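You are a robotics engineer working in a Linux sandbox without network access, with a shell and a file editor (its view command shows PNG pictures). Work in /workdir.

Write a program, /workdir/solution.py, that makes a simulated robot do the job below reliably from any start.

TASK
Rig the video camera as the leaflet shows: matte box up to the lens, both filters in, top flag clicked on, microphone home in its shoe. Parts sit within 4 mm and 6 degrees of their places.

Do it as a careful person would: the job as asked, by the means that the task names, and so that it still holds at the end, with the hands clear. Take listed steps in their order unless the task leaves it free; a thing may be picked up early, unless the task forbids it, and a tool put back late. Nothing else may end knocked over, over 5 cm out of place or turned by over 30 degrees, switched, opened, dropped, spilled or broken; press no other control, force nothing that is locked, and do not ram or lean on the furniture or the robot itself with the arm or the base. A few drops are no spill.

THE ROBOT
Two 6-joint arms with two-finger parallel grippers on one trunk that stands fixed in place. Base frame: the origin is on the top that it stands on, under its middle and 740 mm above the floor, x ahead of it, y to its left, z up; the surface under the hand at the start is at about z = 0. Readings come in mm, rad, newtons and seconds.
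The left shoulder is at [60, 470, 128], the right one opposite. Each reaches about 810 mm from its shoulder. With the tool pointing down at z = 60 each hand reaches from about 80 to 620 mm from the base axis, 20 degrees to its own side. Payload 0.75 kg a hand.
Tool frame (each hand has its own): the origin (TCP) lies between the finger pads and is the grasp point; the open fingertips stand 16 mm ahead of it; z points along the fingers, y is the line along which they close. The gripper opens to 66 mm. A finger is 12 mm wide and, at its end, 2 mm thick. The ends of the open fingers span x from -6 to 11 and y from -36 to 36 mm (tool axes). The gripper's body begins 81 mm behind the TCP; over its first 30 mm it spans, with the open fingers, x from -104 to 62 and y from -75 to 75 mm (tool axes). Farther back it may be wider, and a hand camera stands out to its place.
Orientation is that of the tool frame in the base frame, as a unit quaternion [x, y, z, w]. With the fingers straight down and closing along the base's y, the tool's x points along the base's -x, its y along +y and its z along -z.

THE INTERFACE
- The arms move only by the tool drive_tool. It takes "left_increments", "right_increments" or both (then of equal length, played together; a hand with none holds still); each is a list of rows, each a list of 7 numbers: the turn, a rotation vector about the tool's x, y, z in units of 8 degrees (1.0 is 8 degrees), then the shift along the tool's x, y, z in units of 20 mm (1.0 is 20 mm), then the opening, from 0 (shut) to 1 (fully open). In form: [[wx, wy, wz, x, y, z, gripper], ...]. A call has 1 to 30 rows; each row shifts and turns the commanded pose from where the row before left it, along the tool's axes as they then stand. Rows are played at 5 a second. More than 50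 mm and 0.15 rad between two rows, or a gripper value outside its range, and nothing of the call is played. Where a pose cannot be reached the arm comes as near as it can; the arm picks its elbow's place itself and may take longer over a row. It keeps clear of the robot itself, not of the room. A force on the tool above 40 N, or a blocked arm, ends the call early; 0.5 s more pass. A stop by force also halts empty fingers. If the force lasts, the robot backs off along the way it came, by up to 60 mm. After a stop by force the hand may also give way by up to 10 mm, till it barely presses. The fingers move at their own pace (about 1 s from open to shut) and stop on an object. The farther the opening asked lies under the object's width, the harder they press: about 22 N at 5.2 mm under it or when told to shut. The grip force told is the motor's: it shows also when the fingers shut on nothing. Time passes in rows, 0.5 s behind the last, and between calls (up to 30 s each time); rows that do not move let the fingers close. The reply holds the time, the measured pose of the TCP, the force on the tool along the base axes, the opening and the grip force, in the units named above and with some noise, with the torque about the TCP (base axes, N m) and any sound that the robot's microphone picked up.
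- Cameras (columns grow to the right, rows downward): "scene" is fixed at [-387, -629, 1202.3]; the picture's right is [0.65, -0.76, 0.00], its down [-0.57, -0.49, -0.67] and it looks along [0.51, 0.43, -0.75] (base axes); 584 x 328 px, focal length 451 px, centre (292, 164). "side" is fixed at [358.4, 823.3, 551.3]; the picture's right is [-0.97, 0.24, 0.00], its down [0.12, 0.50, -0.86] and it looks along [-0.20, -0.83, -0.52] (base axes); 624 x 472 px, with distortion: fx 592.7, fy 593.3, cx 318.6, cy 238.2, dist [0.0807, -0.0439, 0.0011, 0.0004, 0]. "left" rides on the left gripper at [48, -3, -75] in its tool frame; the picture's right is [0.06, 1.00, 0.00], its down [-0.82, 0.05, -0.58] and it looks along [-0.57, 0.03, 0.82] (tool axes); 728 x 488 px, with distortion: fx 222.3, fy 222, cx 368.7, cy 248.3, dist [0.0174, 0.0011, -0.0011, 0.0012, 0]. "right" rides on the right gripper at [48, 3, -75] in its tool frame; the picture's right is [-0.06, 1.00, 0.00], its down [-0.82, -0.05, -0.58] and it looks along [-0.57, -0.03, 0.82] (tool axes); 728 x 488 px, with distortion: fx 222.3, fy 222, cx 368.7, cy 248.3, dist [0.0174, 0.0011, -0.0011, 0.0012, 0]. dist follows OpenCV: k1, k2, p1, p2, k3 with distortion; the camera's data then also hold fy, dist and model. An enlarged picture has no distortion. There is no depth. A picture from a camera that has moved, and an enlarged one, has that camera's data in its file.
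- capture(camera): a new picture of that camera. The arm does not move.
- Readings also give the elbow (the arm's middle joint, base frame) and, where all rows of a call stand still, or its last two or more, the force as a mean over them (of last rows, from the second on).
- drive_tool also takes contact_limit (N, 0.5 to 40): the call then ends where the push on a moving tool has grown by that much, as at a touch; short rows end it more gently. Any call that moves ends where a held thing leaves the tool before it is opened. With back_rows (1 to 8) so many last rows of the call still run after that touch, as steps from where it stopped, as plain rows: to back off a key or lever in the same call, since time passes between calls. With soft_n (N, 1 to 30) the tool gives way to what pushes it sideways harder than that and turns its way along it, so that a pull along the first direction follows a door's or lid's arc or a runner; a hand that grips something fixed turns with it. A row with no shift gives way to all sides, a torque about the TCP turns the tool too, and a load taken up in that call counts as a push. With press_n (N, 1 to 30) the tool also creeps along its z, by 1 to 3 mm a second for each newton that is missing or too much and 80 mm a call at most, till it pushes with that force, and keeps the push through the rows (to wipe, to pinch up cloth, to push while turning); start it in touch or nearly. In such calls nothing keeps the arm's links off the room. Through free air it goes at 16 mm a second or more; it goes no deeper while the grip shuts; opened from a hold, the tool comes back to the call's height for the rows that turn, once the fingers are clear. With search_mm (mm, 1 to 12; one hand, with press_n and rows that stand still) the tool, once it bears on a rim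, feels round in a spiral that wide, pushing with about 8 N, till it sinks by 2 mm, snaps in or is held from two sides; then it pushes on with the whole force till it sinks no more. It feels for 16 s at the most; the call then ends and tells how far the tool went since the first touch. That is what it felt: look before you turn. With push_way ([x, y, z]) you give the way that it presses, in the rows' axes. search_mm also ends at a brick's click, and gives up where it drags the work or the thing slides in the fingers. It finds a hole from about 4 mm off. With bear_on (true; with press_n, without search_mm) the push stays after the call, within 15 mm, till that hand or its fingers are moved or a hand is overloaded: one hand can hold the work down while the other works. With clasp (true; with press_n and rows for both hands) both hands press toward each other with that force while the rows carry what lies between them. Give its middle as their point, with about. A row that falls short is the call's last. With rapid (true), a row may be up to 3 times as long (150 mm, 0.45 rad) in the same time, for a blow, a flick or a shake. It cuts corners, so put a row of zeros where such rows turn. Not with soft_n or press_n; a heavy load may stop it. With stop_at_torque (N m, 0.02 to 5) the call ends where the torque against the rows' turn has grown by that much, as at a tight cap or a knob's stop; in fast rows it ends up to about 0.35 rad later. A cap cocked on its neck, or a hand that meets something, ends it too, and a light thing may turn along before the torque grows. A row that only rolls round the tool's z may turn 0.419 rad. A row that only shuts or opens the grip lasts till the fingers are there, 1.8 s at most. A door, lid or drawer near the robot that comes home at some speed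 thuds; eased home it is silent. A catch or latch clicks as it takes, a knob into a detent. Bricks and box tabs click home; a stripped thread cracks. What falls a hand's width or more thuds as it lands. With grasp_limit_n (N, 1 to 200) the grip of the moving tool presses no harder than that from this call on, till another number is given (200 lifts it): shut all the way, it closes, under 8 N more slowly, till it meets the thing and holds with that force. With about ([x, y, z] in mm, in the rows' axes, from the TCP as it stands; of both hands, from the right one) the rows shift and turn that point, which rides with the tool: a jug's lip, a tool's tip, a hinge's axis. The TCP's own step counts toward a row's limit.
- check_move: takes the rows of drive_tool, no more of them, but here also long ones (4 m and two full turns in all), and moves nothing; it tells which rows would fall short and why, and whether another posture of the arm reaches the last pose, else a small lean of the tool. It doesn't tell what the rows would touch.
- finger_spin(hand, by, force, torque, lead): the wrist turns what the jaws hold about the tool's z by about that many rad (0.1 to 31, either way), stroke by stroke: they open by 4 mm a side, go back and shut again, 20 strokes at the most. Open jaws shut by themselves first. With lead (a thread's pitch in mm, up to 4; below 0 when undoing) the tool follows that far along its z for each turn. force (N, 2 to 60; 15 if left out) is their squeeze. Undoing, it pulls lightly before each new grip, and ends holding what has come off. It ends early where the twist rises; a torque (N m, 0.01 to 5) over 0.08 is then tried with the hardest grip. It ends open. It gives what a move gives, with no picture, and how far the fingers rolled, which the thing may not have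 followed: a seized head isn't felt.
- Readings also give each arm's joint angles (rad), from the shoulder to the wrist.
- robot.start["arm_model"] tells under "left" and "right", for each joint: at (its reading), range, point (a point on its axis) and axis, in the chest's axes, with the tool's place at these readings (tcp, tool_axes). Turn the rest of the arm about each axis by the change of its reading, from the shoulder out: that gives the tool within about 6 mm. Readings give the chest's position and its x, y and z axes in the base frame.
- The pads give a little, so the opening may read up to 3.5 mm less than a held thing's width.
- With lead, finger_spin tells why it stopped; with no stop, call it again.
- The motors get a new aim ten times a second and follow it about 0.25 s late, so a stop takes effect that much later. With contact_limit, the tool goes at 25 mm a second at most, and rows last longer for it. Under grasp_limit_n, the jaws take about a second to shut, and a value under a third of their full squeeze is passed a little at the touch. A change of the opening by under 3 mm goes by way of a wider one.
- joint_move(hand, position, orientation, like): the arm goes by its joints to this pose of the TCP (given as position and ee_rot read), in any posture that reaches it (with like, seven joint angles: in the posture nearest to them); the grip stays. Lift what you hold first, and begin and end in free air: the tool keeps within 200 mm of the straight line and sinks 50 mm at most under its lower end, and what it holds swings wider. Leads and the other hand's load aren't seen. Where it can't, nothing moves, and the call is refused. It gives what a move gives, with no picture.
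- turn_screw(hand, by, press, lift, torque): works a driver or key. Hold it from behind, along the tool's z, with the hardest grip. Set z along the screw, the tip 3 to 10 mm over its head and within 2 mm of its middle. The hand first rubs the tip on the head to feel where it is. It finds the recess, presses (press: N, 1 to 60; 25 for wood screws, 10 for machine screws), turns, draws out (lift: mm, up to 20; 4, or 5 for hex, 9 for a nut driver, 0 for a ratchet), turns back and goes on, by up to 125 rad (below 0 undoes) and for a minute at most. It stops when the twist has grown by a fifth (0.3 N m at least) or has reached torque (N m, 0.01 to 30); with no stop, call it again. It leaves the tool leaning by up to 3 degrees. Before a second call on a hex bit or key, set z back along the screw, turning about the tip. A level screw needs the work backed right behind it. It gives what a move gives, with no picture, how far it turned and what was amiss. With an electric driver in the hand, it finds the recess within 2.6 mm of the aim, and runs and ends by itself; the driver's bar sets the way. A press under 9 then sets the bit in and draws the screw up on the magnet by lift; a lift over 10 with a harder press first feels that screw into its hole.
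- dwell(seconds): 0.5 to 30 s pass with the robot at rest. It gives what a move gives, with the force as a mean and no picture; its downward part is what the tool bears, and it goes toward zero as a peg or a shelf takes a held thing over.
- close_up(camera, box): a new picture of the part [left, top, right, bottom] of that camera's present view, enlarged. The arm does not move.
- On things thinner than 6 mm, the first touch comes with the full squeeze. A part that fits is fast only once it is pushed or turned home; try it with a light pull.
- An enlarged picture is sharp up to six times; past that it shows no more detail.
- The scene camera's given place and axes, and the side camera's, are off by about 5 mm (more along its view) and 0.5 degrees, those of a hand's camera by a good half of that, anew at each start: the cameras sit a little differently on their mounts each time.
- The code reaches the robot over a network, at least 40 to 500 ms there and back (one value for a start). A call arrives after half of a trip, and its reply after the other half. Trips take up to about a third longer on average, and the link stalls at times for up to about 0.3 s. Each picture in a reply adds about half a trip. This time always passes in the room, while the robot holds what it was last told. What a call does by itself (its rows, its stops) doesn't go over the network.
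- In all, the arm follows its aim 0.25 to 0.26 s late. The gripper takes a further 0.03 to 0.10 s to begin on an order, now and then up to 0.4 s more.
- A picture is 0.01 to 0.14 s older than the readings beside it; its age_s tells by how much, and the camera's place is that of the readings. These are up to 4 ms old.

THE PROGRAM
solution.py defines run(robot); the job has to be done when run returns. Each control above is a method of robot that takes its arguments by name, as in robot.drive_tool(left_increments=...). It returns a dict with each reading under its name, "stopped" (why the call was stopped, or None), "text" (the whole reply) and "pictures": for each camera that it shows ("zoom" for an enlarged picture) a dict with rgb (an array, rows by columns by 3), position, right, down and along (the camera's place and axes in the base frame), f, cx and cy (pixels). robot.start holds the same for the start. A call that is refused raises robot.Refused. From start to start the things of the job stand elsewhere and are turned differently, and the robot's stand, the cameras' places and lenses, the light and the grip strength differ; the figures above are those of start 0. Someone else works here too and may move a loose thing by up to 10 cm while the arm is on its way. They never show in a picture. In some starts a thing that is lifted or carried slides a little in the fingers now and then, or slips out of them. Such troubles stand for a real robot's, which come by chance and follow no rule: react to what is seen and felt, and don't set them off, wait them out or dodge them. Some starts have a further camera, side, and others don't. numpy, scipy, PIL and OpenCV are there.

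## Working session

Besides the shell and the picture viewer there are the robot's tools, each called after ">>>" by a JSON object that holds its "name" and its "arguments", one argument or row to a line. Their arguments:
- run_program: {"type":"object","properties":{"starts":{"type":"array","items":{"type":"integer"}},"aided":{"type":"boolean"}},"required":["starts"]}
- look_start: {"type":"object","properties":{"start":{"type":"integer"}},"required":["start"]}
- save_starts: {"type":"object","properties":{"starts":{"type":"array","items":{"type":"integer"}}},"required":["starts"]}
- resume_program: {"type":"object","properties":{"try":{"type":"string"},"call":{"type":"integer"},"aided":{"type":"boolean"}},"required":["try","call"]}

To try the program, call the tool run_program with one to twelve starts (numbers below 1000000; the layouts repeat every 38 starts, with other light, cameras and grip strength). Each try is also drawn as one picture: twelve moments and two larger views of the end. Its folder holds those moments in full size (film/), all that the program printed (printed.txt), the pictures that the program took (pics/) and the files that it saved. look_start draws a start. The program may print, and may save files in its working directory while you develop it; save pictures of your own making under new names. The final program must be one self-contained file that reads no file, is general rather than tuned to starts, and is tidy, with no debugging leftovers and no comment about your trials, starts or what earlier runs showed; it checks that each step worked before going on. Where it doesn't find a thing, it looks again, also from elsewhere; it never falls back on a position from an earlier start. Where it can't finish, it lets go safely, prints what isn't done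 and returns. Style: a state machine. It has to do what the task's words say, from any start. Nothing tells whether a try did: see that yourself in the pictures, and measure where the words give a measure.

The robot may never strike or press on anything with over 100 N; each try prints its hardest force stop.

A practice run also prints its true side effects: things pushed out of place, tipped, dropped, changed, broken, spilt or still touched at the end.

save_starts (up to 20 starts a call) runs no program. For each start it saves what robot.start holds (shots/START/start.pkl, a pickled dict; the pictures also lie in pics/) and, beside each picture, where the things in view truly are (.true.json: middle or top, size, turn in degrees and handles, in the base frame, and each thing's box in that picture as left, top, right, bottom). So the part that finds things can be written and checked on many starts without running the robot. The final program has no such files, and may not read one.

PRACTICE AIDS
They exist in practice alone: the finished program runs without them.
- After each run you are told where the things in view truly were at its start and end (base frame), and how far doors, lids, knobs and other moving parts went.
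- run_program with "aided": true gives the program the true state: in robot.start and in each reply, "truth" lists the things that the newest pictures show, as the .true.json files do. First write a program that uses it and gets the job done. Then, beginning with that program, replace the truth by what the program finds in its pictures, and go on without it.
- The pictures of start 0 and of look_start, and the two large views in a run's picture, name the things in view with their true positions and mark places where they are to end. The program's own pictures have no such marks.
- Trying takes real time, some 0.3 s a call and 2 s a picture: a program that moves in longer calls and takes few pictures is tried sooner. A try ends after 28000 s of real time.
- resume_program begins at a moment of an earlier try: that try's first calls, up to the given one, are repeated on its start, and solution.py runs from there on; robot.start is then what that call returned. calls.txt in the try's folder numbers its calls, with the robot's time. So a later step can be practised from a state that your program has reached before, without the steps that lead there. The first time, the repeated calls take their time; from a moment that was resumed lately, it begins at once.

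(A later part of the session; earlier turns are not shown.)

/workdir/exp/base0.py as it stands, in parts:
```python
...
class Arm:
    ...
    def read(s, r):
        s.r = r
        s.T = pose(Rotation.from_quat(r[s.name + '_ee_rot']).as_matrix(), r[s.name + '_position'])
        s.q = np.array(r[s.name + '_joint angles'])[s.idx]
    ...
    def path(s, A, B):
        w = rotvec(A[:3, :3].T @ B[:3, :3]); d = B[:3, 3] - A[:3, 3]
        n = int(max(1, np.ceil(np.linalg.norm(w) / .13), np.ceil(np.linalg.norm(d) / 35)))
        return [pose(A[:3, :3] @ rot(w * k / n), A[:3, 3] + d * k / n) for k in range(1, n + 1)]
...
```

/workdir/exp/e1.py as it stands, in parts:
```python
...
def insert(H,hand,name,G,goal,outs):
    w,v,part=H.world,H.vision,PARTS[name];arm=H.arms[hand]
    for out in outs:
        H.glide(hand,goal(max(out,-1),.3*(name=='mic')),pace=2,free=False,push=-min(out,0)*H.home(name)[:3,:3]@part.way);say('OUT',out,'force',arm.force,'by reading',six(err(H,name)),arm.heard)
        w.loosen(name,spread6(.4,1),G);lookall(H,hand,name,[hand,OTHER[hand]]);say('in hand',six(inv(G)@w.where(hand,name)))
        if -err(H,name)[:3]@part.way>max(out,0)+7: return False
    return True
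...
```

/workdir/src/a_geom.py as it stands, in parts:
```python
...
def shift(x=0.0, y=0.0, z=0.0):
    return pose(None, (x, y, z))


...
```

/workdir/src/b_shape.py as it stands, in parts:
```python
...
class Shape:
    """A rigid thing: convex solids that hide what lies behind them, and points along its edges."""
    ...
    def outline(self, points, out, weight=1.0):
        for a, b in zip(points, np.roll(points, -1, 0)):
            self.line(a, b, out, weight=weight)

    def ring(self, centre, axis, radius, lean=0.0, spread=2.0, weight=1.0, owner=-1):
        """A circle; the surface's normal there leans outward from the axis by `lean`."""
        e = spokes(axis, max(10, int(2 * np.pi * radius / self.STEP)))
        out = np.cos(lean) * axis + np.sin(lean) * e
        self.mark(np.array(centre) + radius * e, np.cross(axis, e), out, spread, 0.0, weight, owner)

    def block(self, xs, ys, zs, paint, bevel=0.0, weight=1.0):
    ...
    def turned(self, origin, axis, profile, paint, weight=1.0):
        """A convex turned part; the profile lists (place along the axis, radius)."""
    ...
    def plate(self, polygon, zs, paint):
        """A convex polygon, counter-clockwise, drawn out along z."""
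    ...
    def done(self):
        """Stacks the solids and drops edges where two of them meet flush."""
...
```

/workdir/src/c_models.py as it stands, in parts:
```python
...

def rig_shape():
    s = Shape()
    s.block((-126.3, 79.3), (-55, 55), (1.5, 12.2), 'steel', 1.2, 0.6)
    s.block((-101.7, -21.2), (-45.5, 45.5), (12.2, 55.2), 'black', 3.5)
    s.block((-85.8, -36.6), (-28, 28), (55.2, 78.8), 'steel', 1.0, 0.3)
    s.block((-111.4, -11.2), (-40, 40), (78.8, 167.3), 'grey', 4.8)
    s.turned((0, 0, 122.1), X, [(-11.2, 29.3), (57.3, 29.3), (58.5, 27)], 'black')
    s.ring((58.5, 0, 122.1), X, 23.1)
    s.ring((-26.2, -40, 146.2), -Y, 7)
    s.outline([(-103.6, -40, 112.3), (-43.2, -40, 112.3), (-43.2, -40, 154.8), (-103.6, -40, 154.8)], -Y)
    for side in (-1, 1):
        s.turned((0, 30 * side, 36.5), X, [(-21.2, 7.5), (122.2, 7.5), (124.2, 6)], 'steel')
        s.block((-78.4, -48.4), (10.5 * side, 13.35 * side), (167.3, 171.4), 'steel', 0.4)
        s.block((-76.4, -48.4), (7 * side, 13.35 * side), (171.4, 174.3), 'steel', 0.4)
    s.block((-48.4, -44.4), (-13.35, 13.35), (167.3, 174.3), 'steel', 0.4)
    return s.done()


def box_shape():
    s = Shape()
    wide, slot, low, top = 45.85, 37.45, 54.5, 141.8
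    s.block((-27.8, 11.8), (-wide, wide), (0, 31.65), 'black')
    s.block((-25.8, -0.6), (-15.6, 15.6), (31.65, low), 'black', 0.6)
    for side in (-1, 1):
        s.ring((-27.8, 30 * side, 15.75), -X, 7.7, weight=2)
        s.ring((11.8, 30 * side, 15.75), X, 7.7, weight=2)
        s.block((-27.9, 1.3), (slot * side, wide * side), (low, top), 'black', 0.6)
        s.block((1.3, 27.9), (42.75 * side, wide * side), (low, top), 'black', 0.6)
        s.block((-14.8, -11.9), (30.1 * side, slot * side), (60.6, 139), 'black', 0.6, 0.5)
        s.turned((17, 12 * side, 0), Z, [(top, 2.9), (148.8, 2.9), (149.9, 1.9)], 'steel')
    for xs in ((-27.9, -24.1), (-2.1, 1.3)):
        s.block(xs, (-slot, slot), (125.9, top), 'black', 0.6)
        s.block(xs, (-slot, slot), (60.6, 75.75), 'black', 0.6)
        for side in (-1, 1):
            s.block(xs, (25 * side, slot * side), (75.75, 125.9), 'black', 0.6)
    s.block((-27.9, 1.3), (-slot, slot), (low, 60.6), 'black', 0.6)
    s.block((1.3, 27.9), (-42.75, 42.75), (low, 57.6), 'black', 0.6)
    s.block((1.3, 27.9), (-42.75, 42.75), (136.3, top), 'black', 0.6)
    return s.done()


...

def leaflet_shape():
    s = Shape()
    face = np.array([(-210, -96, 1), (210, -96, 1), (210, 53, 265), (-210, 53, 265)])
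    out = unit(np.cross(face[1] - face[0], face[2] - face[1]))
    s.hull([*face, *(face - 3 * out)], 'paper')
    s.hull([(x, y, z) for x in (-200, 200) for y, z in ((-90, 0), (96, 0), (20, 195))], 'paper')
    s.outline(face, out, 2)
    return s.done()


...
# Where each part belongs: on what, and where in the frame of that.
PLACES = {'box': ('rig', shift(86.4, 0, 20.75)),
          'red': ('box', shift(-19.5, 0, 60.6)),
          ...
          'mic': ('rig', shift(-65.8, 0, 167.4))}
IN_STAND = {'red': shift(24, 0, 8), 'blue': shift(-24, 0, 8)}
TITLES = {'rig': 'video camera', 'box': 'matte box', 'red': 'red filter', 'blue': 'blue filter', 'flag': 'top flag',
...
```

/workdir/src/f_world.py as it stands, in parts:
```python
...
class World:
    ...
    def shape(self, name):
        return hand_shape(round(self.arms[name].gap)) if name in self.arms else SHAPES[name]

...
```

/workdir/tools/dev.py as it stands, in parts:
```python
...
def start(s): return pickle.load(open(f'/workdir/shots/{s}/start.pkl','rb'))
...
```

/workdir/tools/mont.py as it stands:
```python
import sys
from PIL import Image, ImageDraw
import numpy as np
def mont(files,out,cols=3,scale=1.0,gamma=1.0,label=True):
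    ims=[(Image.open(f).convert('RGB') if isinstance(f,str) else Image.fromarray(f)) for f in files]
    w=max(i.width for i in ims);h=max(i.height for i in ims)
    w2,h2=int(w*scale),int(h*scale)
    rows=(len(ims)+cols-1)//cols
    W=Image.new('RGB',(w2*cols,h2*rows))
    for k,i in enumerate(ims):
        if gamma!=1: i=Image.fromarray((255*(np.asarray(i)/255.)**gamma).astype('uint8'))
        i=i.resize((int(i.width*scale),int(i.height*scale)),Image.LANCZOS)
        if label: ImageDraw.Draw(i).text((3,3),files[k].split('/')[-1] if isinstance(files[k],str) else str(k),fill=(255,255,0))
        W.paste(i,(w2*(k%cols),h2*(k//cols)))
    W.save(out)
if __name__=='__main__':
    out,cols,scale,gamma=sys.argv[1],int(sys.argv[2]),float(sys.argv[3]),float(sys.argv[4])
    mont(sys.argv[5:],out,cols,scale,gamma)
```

View /workdir/view/a.png

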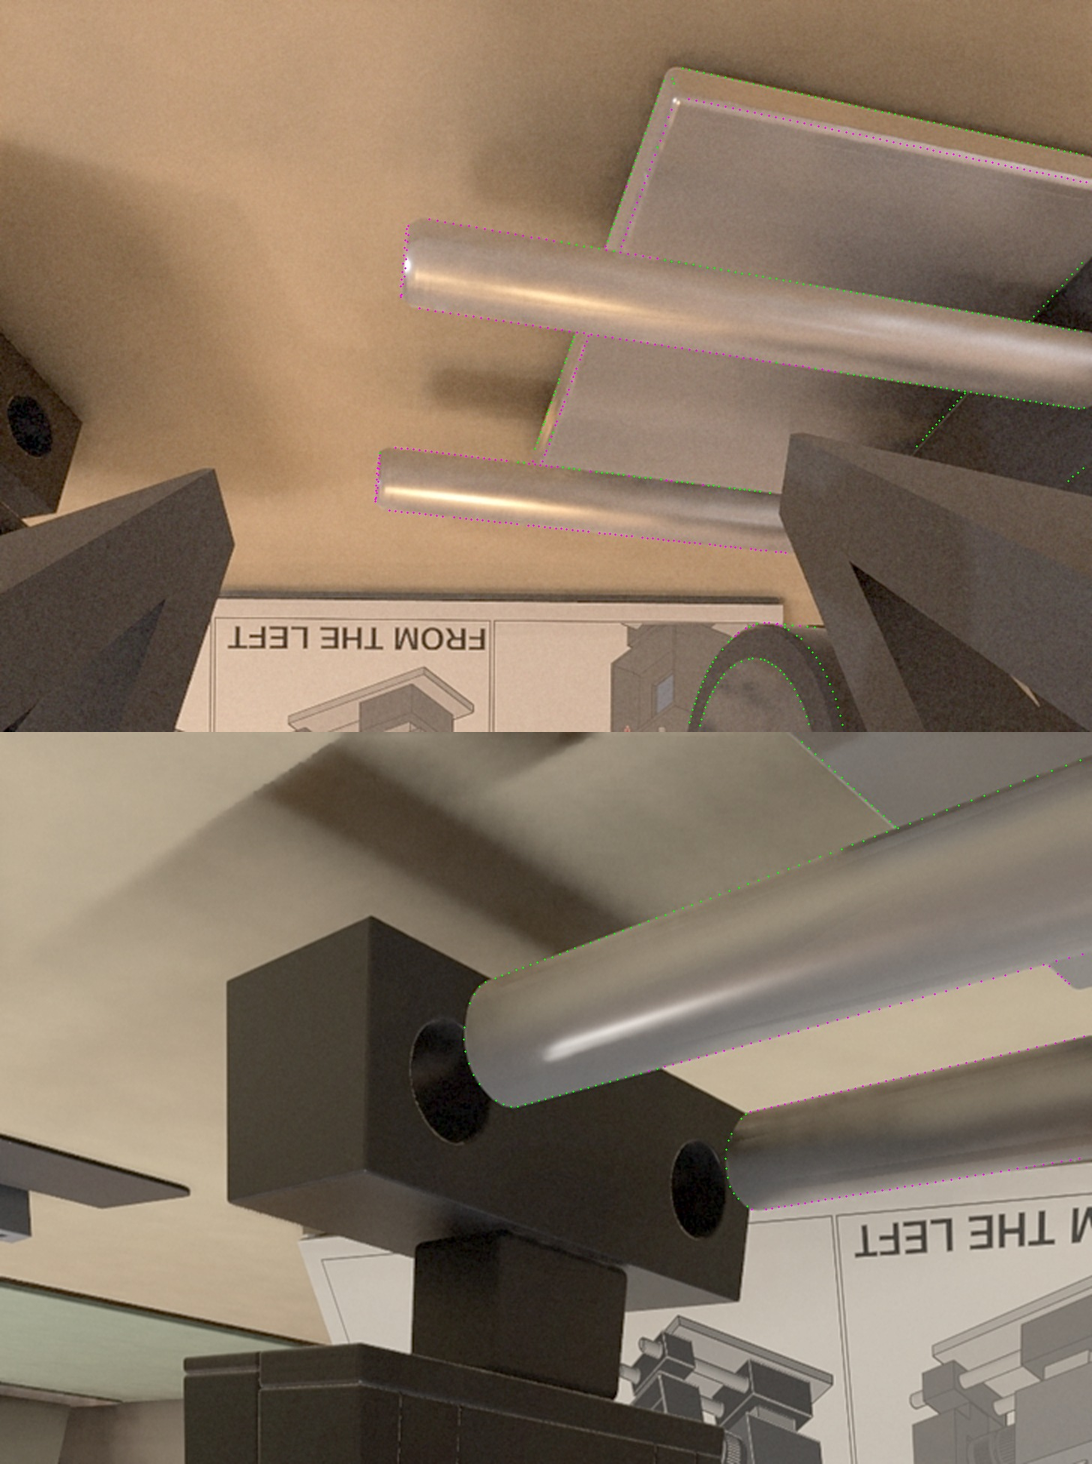

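View /workdir/view/b.png

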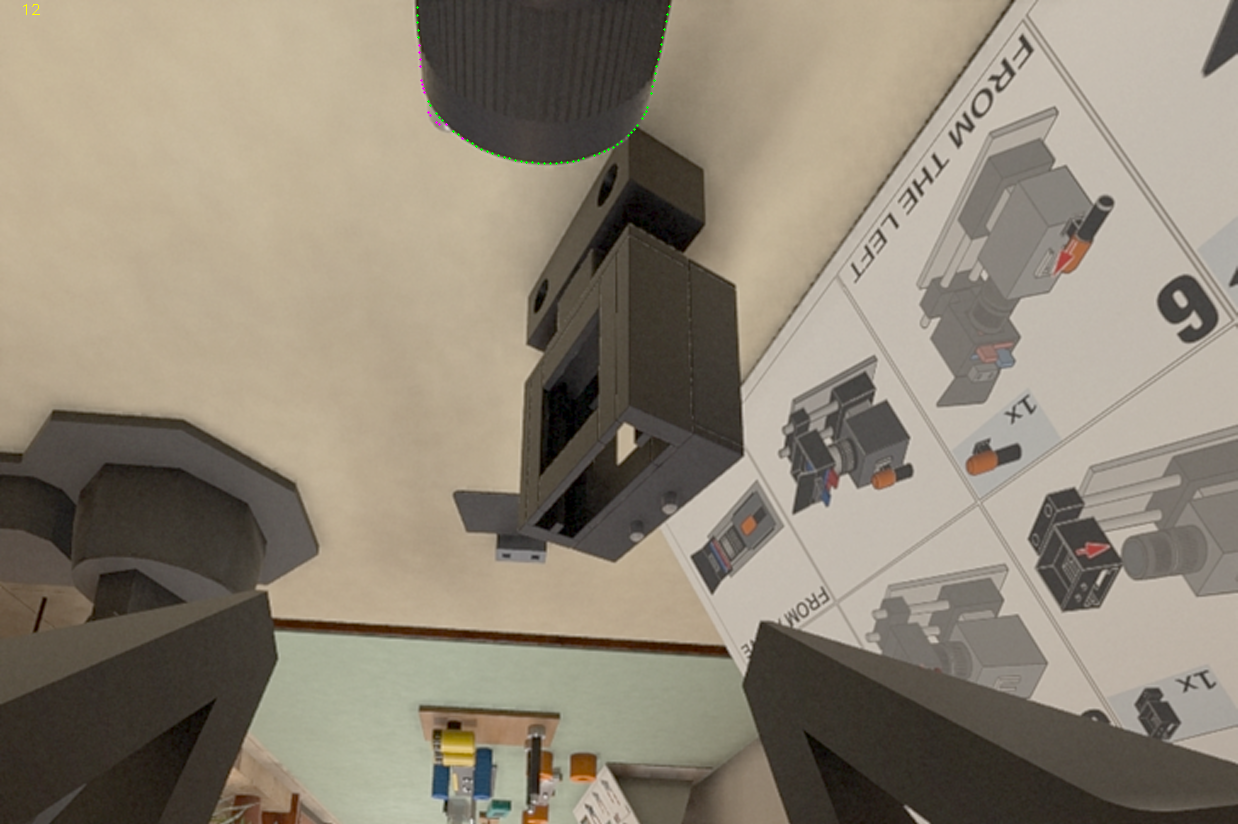

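```bash
cd /workdir; python3 - <<'EOF'
s=open('src/c_models.py').read()
a=s.index("def rig_shape");b=s.index("def leaflet_shape")
s=s[:a]+'''def rig_shape():
    s = Shape()
    s.block((-125.1, 79.7), (-55, 55), (2, 13), 'steel', 1.4, 0.6)
    s.block((-100, -20.3), (-44.7, 44.7), (13, 55.3), 'black', 1.5)
    s.block((-85, -36), (-28, 28), (55.3, 79.5), 'steel', 1.2, 0.3)
    s.block((-110.35, -10.35), (-40, 40), (79.5, 167.9), 'grey', 4.9)
    s.turned((0, 0, 122.55), X, [(-10.35, 29.4), (57.8, 29.4), (59.05, 27.85)], 'black')
    s.ring((59.05, 0, 122.55), X, 23.05)
    s.ring((-25.1, -40, 146.7), -Y, 7.2)
    s.outline([(-102.5, -40, 113), (-42.3, -40, 113), (-42.3, -40, 155.6), (-102.5, -40, 155.6)], -Y)
    for side in (-1, 1):
        s.turned((0, 30.1 * side, 37.2), X, [(-20.3, 7.5), (122.85, 7.5), (125, 6)], 'steel')
        s.block((-77.4, -47.4), (10.6 * side, 13.45 * side), (167.9, 171.9), 'steel', 0.4)
        s.block((-75.4, -47.4), (7 * side, 13.45 * side), (171.9, 175), 'steel', 0.4)
    s.block((-47.4, -43.4), (-13.45, 13.45), (167.9, 175), 'steel', 0.4)
    return s.done()


def box_shape():
    s = Shape()
    wide, slot, floor, top = 46, 37.9, 59.85, 141.85
    s.block((-27.95, 11.9), (-wide, wide), (0, 31.85), 'black')
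    s.block((-25.9, -0.15), (-15.8, 15.8), (31.85, 54.9), 'black', 1.3)
    for side in (-1, 1):
        s.ring((-27.95, 30.1 * side, 15.85), -X, 7.9, weight=2)
        s.ring((11.9, 30.1 * side, 15.85), X, 7.9, weight=2)
        s.block((-28, 1.6), (slot * side, wide * side), (floor, top), 'black', 0.65)
        s.block((1.6, 28), (43.05 * side, wide * side), (57.9, 137), 'black', 0.65)
        s.block((-15.3, -11.1), (30.2 * side, slot * side), (floor, top), 'black', 0.65, 0.5)
        s.turned((17, 12 * side, 0), Z, [(top, 2.95), (148.85, 2.95), (150, 1.8)], 'steel')
    for xs in ((-28, -24.1), (-2.45, 1.6)):
        s.block(xs, (-slot, slot), (125.85, top), 'black', 0.65)
        s.block(xs, (-slot, slot), (floor, 75.9), 'black', 0.65)
        for side in (-1, 1):
            s.block(xs, (25 * side, slot * side), (75.9, 125.85), 'black', 0.65)
    s.block((-28, 1.6), (-wide, wide), (54.9, floor), 'black', 0.65)
    s.block((1.6, 28), (-wide, wide), (54.9, 57.9), 'black', 0.65)
    s.block((1.6, 28), (-wide, wide), (137, top), 'black', 0.65)
    return s.done()


def filter_shape(colour, side):
    s = Shape()
    s.block((-4, 4), (-37, 37), (0, 12), colour, 1.15)
    s.block((-4, 4), (-37, 37), (67.9, 81.9), colour, 1.15)
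    s.block((-4, 4), (-37, -28), (12, 67.9), colour, 1.15)
    s.block((-4, 4), (28, 37), (12, 67.9), colour, 1.15)
    s.block((-1, 1), (-28, 28), (12, 67.9), 'glass')
    s.block((-4, 4), (8 * side, 34.05 * side), (81.9, 106), colour, 2.1)
    return s.done()


def stand_shape():
    s = Shape()
    s.block((-55, 55), (-52, 52), (0, 29.9), 'wood')
    for x in (-24, 24):
        s.outline([(x - 5, -38.1, 29.9), (x + 5, -38.1, 29.9), (x + 5, 38.1, 29.9), (x - 5, 38.1, 29.9)], Z)
    return s.done()


def flag_shape():
    s = Shape()
    s.block((-35.5, -17.5), (-21, 21), (0, 15.9), 'grey')
    half = [(-17.5, 46.05), (28.7, 55.05), (32.3, 54.45), (34.9, 52.15), (35.8, 49.05)]
    s.plate([(x, -y) for x, y in half] + half[::-1], (0, 1.8), 'black')
    for y, (z, out) in itertools.product((-12.1, 12.1), ((0, -Z), (15.9, Z))):
        s.outline([(-30, y - 3.47, z), (-23, y - 3.47, z), (-23, y + 3.47, z), (-30, y + 3.47, z)], out, 2)
    return s.done()


def mic_shape():
    s = Shape()
    s.block((-6.1, 17.9), (-10, 10), (0, 3.4), 'black', 0.4)
    s.block((-2.1, 13.85), (-5.95, 5.95), (3.4, 22), 'black', 0.6)
    s.turned((0, 0, 30), X, [(-39.35, 10.25), (-38.25, 11.5), (0.85, 11.5)], 'black')
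    s.turned((0, 0, 30), X, [(0.85, 11.9), (3.9, 14), (34.85, 14), (41, 11)], 'orange')
    return s.done()


'''+s[b:]
a=s.index("PLACES = {");b=s.index("IN_STAND =")
s=s[:a]+'''PLACES = {'box': ('rig', shift(87.05, 0, 21.35)),
          'red': ('box', shift(-19.65, 0, 59.85)),
          'blue': ('box', shift(-6.8, 0, 59.85)),
          'flag': ('box', shift(43.5, 0, 141.85)),
          'mic': ('rig', shift(-65.3, 0, 168.1))}
'''+s[b:]
open('src/c_models.py','w').write(s)
EOF
cat > /tmp/p.py <<'EOF'
import sys;sys.path.insert(0,'/workdir/tools')
from dev import *
ims=[];P=[]
for s in range(40):
    p=start(s)['pictures'];P.append([*p['scene']['position'],p['scene']['f'],*p['scene']['rgb'].shape[:2],'side' in p])
    if s%3==1 and len(ims)<12: ims.append(cv2.resize(p['scene']['rgb'],(520,292),interpolation=cv2.INTER_AREA))
P=np.array(P);print(P.min(0),P.max(0),P.mean(0))
mont(ims,'view/a.png',3,1.0,label=False)
EOF
python3 /tmp/p.py
```

```text
[ -702.1 -1320.2   692.3   311.7   328.    584.      1. ] [ 604.6  883.2 1331.5  450.6  328.   584.     1. ] [-175.25 -274.47 1018.29  419.78  328.    584.      1.  ]
```

View /workdir/view/a.png

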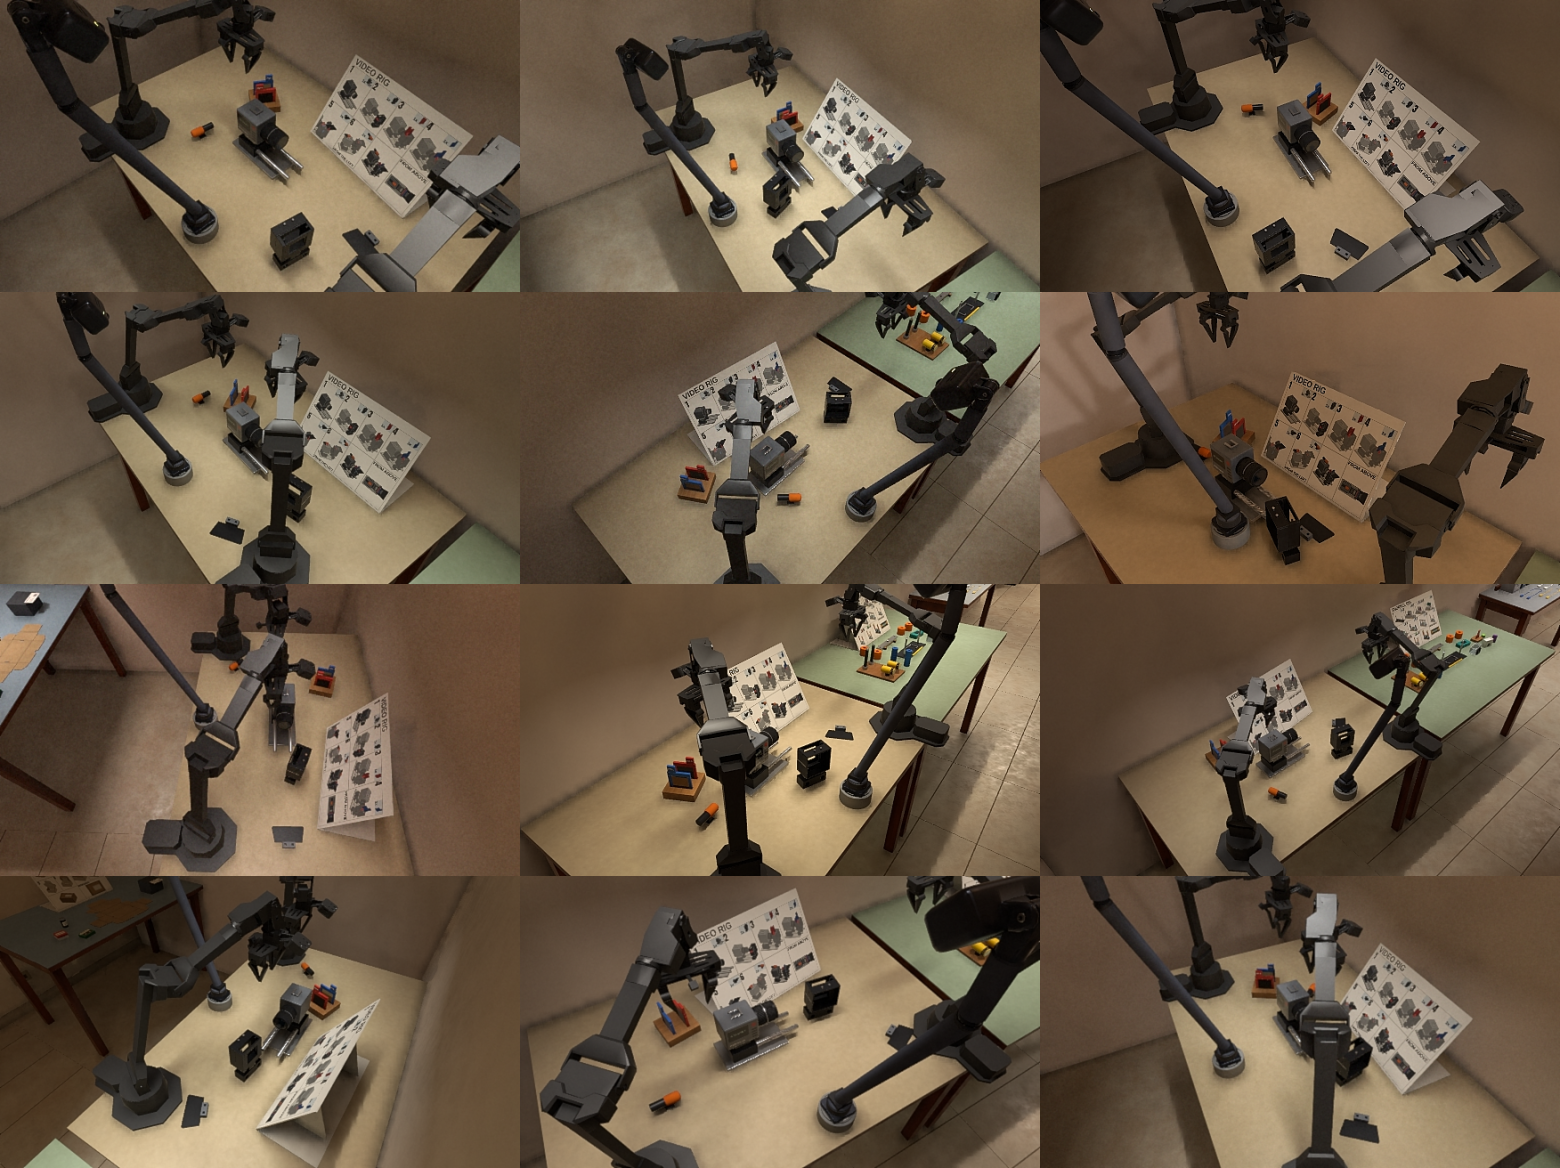

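```bash
cd /workdir; ls; ls src exp tools runs; wc -l src/*; cat tools/build.sh; cat src/a_geom.py src/b_shape.py
```

```text
__pycache__
exp
pics
runs
shots
solution.py
src
start0
tools
view
exp:
base0.py
collect1.py
devwrap.py
e1.py
e2.py
e3.py
e4.py
ident.py
pick.py
setup.py

runs:
002_start1
004_start6
005_start6
006_start27
006_start6
006_start8
007_start4
007_start8
008_start14
008_start6
009_start4
009_start6
009_start8
010_start19
010_start30
010_start6
011_start19
012_start14
012_start6
013_start14
013_start6

src:
a_geom.py
b_shape.py
c_models.py
d_image.py
e_arm.py
f_world.py
g_vision.py
h_plan.py
j_hands.py

tools:
ba.py
ba_box.pkl
ba_flag.pkl
ba_mic.pkl
ba_red.pkl
ba_rig.pkl
bl.py
build.sh
dev.py
dims_box.json
dims_flag.json
dims_mic.json
dims_rig.json
dims_stand.json
finger.py
fitdims.py
ident.py
ident2.py
jl.py
kin.py
kin2.py
mont.py
ortho.py
ov.py
pm.py
pm2.py
poses_box.pkl
poses_flag.pkl
poses_mic.pkl
poses_rig.pkl
poses_stand.pkl
show1.py
table.py
views.py
   84 src/a_geom.py
  151 src/b_shape.py
  139 src/c_models.py
  141 src/d_image.py
  152 src/e_arm.py
  239 src/f_world.py
   61 src/g_vision.py
  107 src/h_plan.py
  122 src/j_hands.py
 1196 total
#!/bin/bash
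# build.sh [dev files...]
cd /workdir; cat src/*.py "$@" > solution.py; python3 -m py_compile solution.py && wc -l solution.py
import functools
import itertools

import cv2
import numpy as np
from scipy.sparse.csgraph import dijkstra
from scipy.spatial import ConvexHull
from scipy.spatial.distance import cdist
from scipy.spatial.transform import Rotation

# ---------------------------------------------------------------- geometry

X, Y, Z = np.eye(3)
DEG = np.pi / 180


def rot(v):
    return cv2.Rodrigues(np.asarray(v, float))[0]


def rotvec(R):
    return Rotation.from_matrix(R[:3, :3]).as_rotvec()


def pose(R=None, p=(0, 0, 0)):
    T = np.eye(4)
    if R is not None:
        T[:3, :3] = R
    T[:3, 3] = p
    return T


def shift(x=0.0, y=0.0, z=0.0):
    return pose(None, (x, y, z))


def turn(v):
    return pose(rot(v))


def inv(T):
    return pose(T[:3, :3].T, -T[:3, :3].T @ T[:3, 3])


def apply(T, P):
    return np.asarray(P, float) @ T[:3, :3].T + T[:3, 3]


def norm(v):
    return np.linalg.norm(v, axis=-1)


def unit(v):
    v = np.asarray(v, float)
    return v / np.maximum(norm(v), 1e-12)[..., None]


def nudge(d):
    """The pose of a shift and a rotation vector, given as six numbers."""
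    return pose(rot(d[3:]), d[:3])


def offset(T):
    return np.r_[T[:3, 3], rotvec(T)]


def adjoint(T):
    """Carries a small motion from the axes of T to those that T is given in."""
    R = T[:3, :3]
    A = np.zeros((6, 6))
    A[:3, :3] = A[3:, 3:] = R
    A[:3, 3:] = np.cross(T[:3, 3], R.T).T
    return A


def corners(*spans):
    return np.array(list(itertools.product(*spans)), float)


def spread6(mm, degrees):
    """Six standard deviations: three of place and three of turn."""
    return np.r_[np.broadcast_to(mm, 3), np.broadcast_to(degrees, 3) * DEG]


# ------------------------------------------------------------------ shapes

class Shape:
    """A rigid thing: convex solids that hide what lies behind them, and points along its edges."""

    STEP = 1.43

    def __init__(self):
        self.planes, self.hulls, self.paints, self.rows = [], [], [], []

    def solid(self, normals, points, paint):
        normals, points = np.array(normals, float), np.array(points, float)
        self.planes.append(np.c_[normals, (points @ normals.T).max(0)])
        self.hulls.append(points)
        self.paints.append(paint)

    def hull(self, points, paint='black'):
        self.solid(np.unique(ConvexHull(points).equations[:, :3].round(3), axis=0), points, paint)

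    def mark(self, at, along, out, spread, radius, weight, owner):
        """Edge points: the surface curves round `at` with `radius`, its normals within acos(spread) of `out`."""
        rows = np.empty((len(at), 14))
        rows[:, 0:3], rows[:, 3:6], rows[:, 6:9] = at, along, out
        rows[:, 9:] = spread, radius, weight, owner, len(self.rows)
        self.rows.append(rows)

    def line(self, a, b, out, spread=2.0, radius=0.0, weight=1.0, owner=-1):
        a, b = np.array(a, float), np.array(b, float)
        n = max(1, int((norm(b - a) - 1.1) / self.STEP))
        s = (np.arange(n)[:, None] + 1.0) / (n + 1)
        self.mark(a + s * (b - a), unit(b - a), out, spread, radius, weight, owner)

    def outline(self, points, out, weight=1.0):
        for a, b in zip(points, np.roll(points, -1, 0)):
            self.line(a, b, out, weight=weight)

    def ring(self, centre, axis, radius, lean=0.0, spread=2.0, weight=1.0, owner=-1):
        """A circle; the surface's normal there leans outward from the axis by `lean`."""
        e = spokes(axis, max(10, int(2 * np.pi * radius / self.STEP)))
        out = np.cos(lean) * axis + np.sin(lean) * e
        self.mark(np.array(centre) + radius * e, np.cross(axis, e), out, spread, 0.0, weight, owner)

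    def block(self, xs, ys, zs, paint, bevel=0.0, weight=1.0):
        spans = np.sort([xs, ys, zs], 1).astype(float)
        self.solid([X, -X, Y, -Y, Z, -Z], corners(*spans), paint)
        core = spans + [bevel, -bevel]
        for k, i, j in itertools.product(range(3), (0, 1), (0, 1)):
            u, v = (k + 1) % 3, (k + 2) % 3
            ends, out = np.empty((2, 3)), np.zeros(3)
            ends[:, k], ends[:, u], ends[:, v] = core[k], core[u, i], core[v, j]
            out[u], out[v] = 2 * i - 1, 2 * j - 1
            self.line(*ends, unit(out), 0.707, bevel, weight, len(self.planes) - 1)

    def turned(self, origin, axis, profile, paint, weight=1.0):
        """A convex turned part; the profile lists (place along the axis, radius)."""
        origin, e = np.array(origin, float), spokes(axis, 12)
        self.solid([*e, axis, -axis], np.vstack([origin + s * axis + r * e for s, r in profile]), paint)
        owner, leans = len(self.planes) - 1, [np.pi]
        for (s0, r0), (s1, r1) in zip(profile, profile[1:]):
            leans.append(np.arctan2(s1 - s0, r0 - r1))
            for side in (1, -1) if r0 == r1 else ():
                self.line(origin + s0 * axis, origin + s1 * axis, side * e[0], -1.0, r0, weight, owner)
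        for (s, r), a, b in zip(profile, leans, leans[1:] + [0.0]):
            self.ring(origin + s * axis, axis, r, (a + b) / 2, np.cos((a - b) / 2), weight, owner)

    def plate(self, polygon, zs, paint):
        """A convex polygon, counter-clockwise, drawn out along z."""
        a = np.c_[polygon, np.zeros(len(polygon))]
        b = np.roll(a, -1, 0)
        outs = unit(np.cross(b - a, Z))
        self.solid([*outs, Z, -Z], [*(a + zs[0] * Z), *(a + zs[1] * Z)], paint)
        for p, q, out in zip(a, b, outs):
            for z, side in zip(zs, (-Z, Z)):
                self.line(p + z * Z, q + z * Z, unit(out + side), 0.707, 0.0, 1.0, len(self.planes) - 1)

    def done(self):
        """Stacks the solids and drops edges where two of them meet flush."""
        self.first = np.cumsum([0] + [len(p) for p in self.planes[:-1]])
        self.planes = np.vstack(self.planes)
        self.points = np.vstack(self.hulls)
        self.low, self.high = self.points.min(0), self.points.max(0)
        self.middle = (self.low + self.high) / 2
        self.reach = norm(self.points - self.middle).max()
        rows = np.vstack(self.rows) if self.rows else np.zeros((0, 14))
        out, side = rows[:, 6:9], np.cross(rows[:, 3:6], rows[:, 6:9])
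        apex = rows[:, :3] + 1.414 * rows[:, 10:11] * out
        filled = sum((self.depth(apex + 0.4 * d) > 0).astype(int) for d in (out, side, -side))
        square = abs(rows[:, 9] - 0.707) < 0.01
        rows[square & (filled == 2), 9] = 1.5
        self.rows = rows[(~square | (filled == 0) | (filled == 2)) & (rows[:, 11] > 0)]
        return self

    def skin(self):
        """Points spread over the solids, for judging clearance."""
        share = np.linspace(0, 1, 9)[:, None, None, None]
        P = np.vstack([(share * h[:, None] + (1 - share) * h).reshape(-1, 3) for h in self.hulls])
        P = P[np.argsort(-norm(P - self.middle))]
        return P[np.unique(np.floor(P / (6 + 0.13 * self.reach)), axis=0, return_index=True)[1]]

    def depth(self, P):
        """About how deep the points lie inside (negative outside)."""
        d = self.planes[:, 3] - P @ self.planes[:, :3].T
        return np.minimum.reduceat(d, self.first, 1).max(1)

    def entry(self, eye, P, grow):
        """For each point and solid, where on the way from the eye to the point the solid begins (inf: missed)."""
        den = (P - eye) @ self.planes[:, :3].T
        den[abs(den) < 1e-9] = 1e-9
        t = (self.planes[:, 3] + grow - self.planes[:, :3] @ eye) / den
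        enter = np.maximum.reduceat(np.where(den < 0, t, -np.inf), self.first, 1)
        leave = np.minimum.reduceat(np.where(den > 0, t, np.inf), self.first, 1)
        return np.where((enter < leave) & (enter > 0), enter, np.inf)

    def hides(self, eye, P, grow):
        ray = P - eye
        nearest = np.clip(ray @ (self.middle - eye) / (ray * ray).sum(1), 0, 1)
        hidden = norm(eye + nearest[:, None] * ray - self.middle) < self.reach + 2 * grow
        if hidden.any():
            hidden[hidden] = (self.entry(eye, P[hidden], grow) < 1).any(1)
        return hidden

    def contour(self, eye):
        """Where each edge point appears from the eye, whether it is on a silhouette, and whether it faces the eye."""
        at, along, out = self.rows[:, :3], self.rows[:, 3:6], self.rows[:, 6:9]
        spread, radius = self.rows[:, 9], self.rows[:, 10]
        back = eye - at
        back -= along * (back * along).sum(1)[:, None]
        lean = np.minimum(radius / np.maximum(norm(back), 1e-6), 0.9)[:, None]
        back = unit(back)
        n = np.cross(along, back)
        n *= np.where((n * out).sum(1) < 0, -1, 1)[:, None]
        n = n * np.sqrt(1 - lean ** 2) + back * lean
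        rim = (n * out).sum(1) >= spread
        front = (unit(eye - at) * out).sum(1) > np.where(spread > 1.8, 0.15, np.where(spread > 1, -0.6, 0.0))
        return at + radius[:, None] * np.where(rim[:, None], n, out), rim, rim | (front & (radius < 2) & (abs(spread - 0.97) > 0.035))

    def unhidden(self, eye, k, P):
        """Which of the edge points k, lying at P, no other solid of the shape hides."""
        hit = self.entry(eye, P, -0.12) < 1
        owner = self.rows[k, 12].astype(int)
        hit[np.flatnonzero(owner >= 0), owner[owner >= 0]] = False
        return ~hit.any(1)


def spokes(axis, n):
    u = unit(np.cross(axis, Y if abs(axis[1]) < 0.9 else X))
    a = 2 * np.pi * np.arange(n)[:, None] / n
    return np.cos(a) * u + np.sin(a) * np.cross(axis, u)
```

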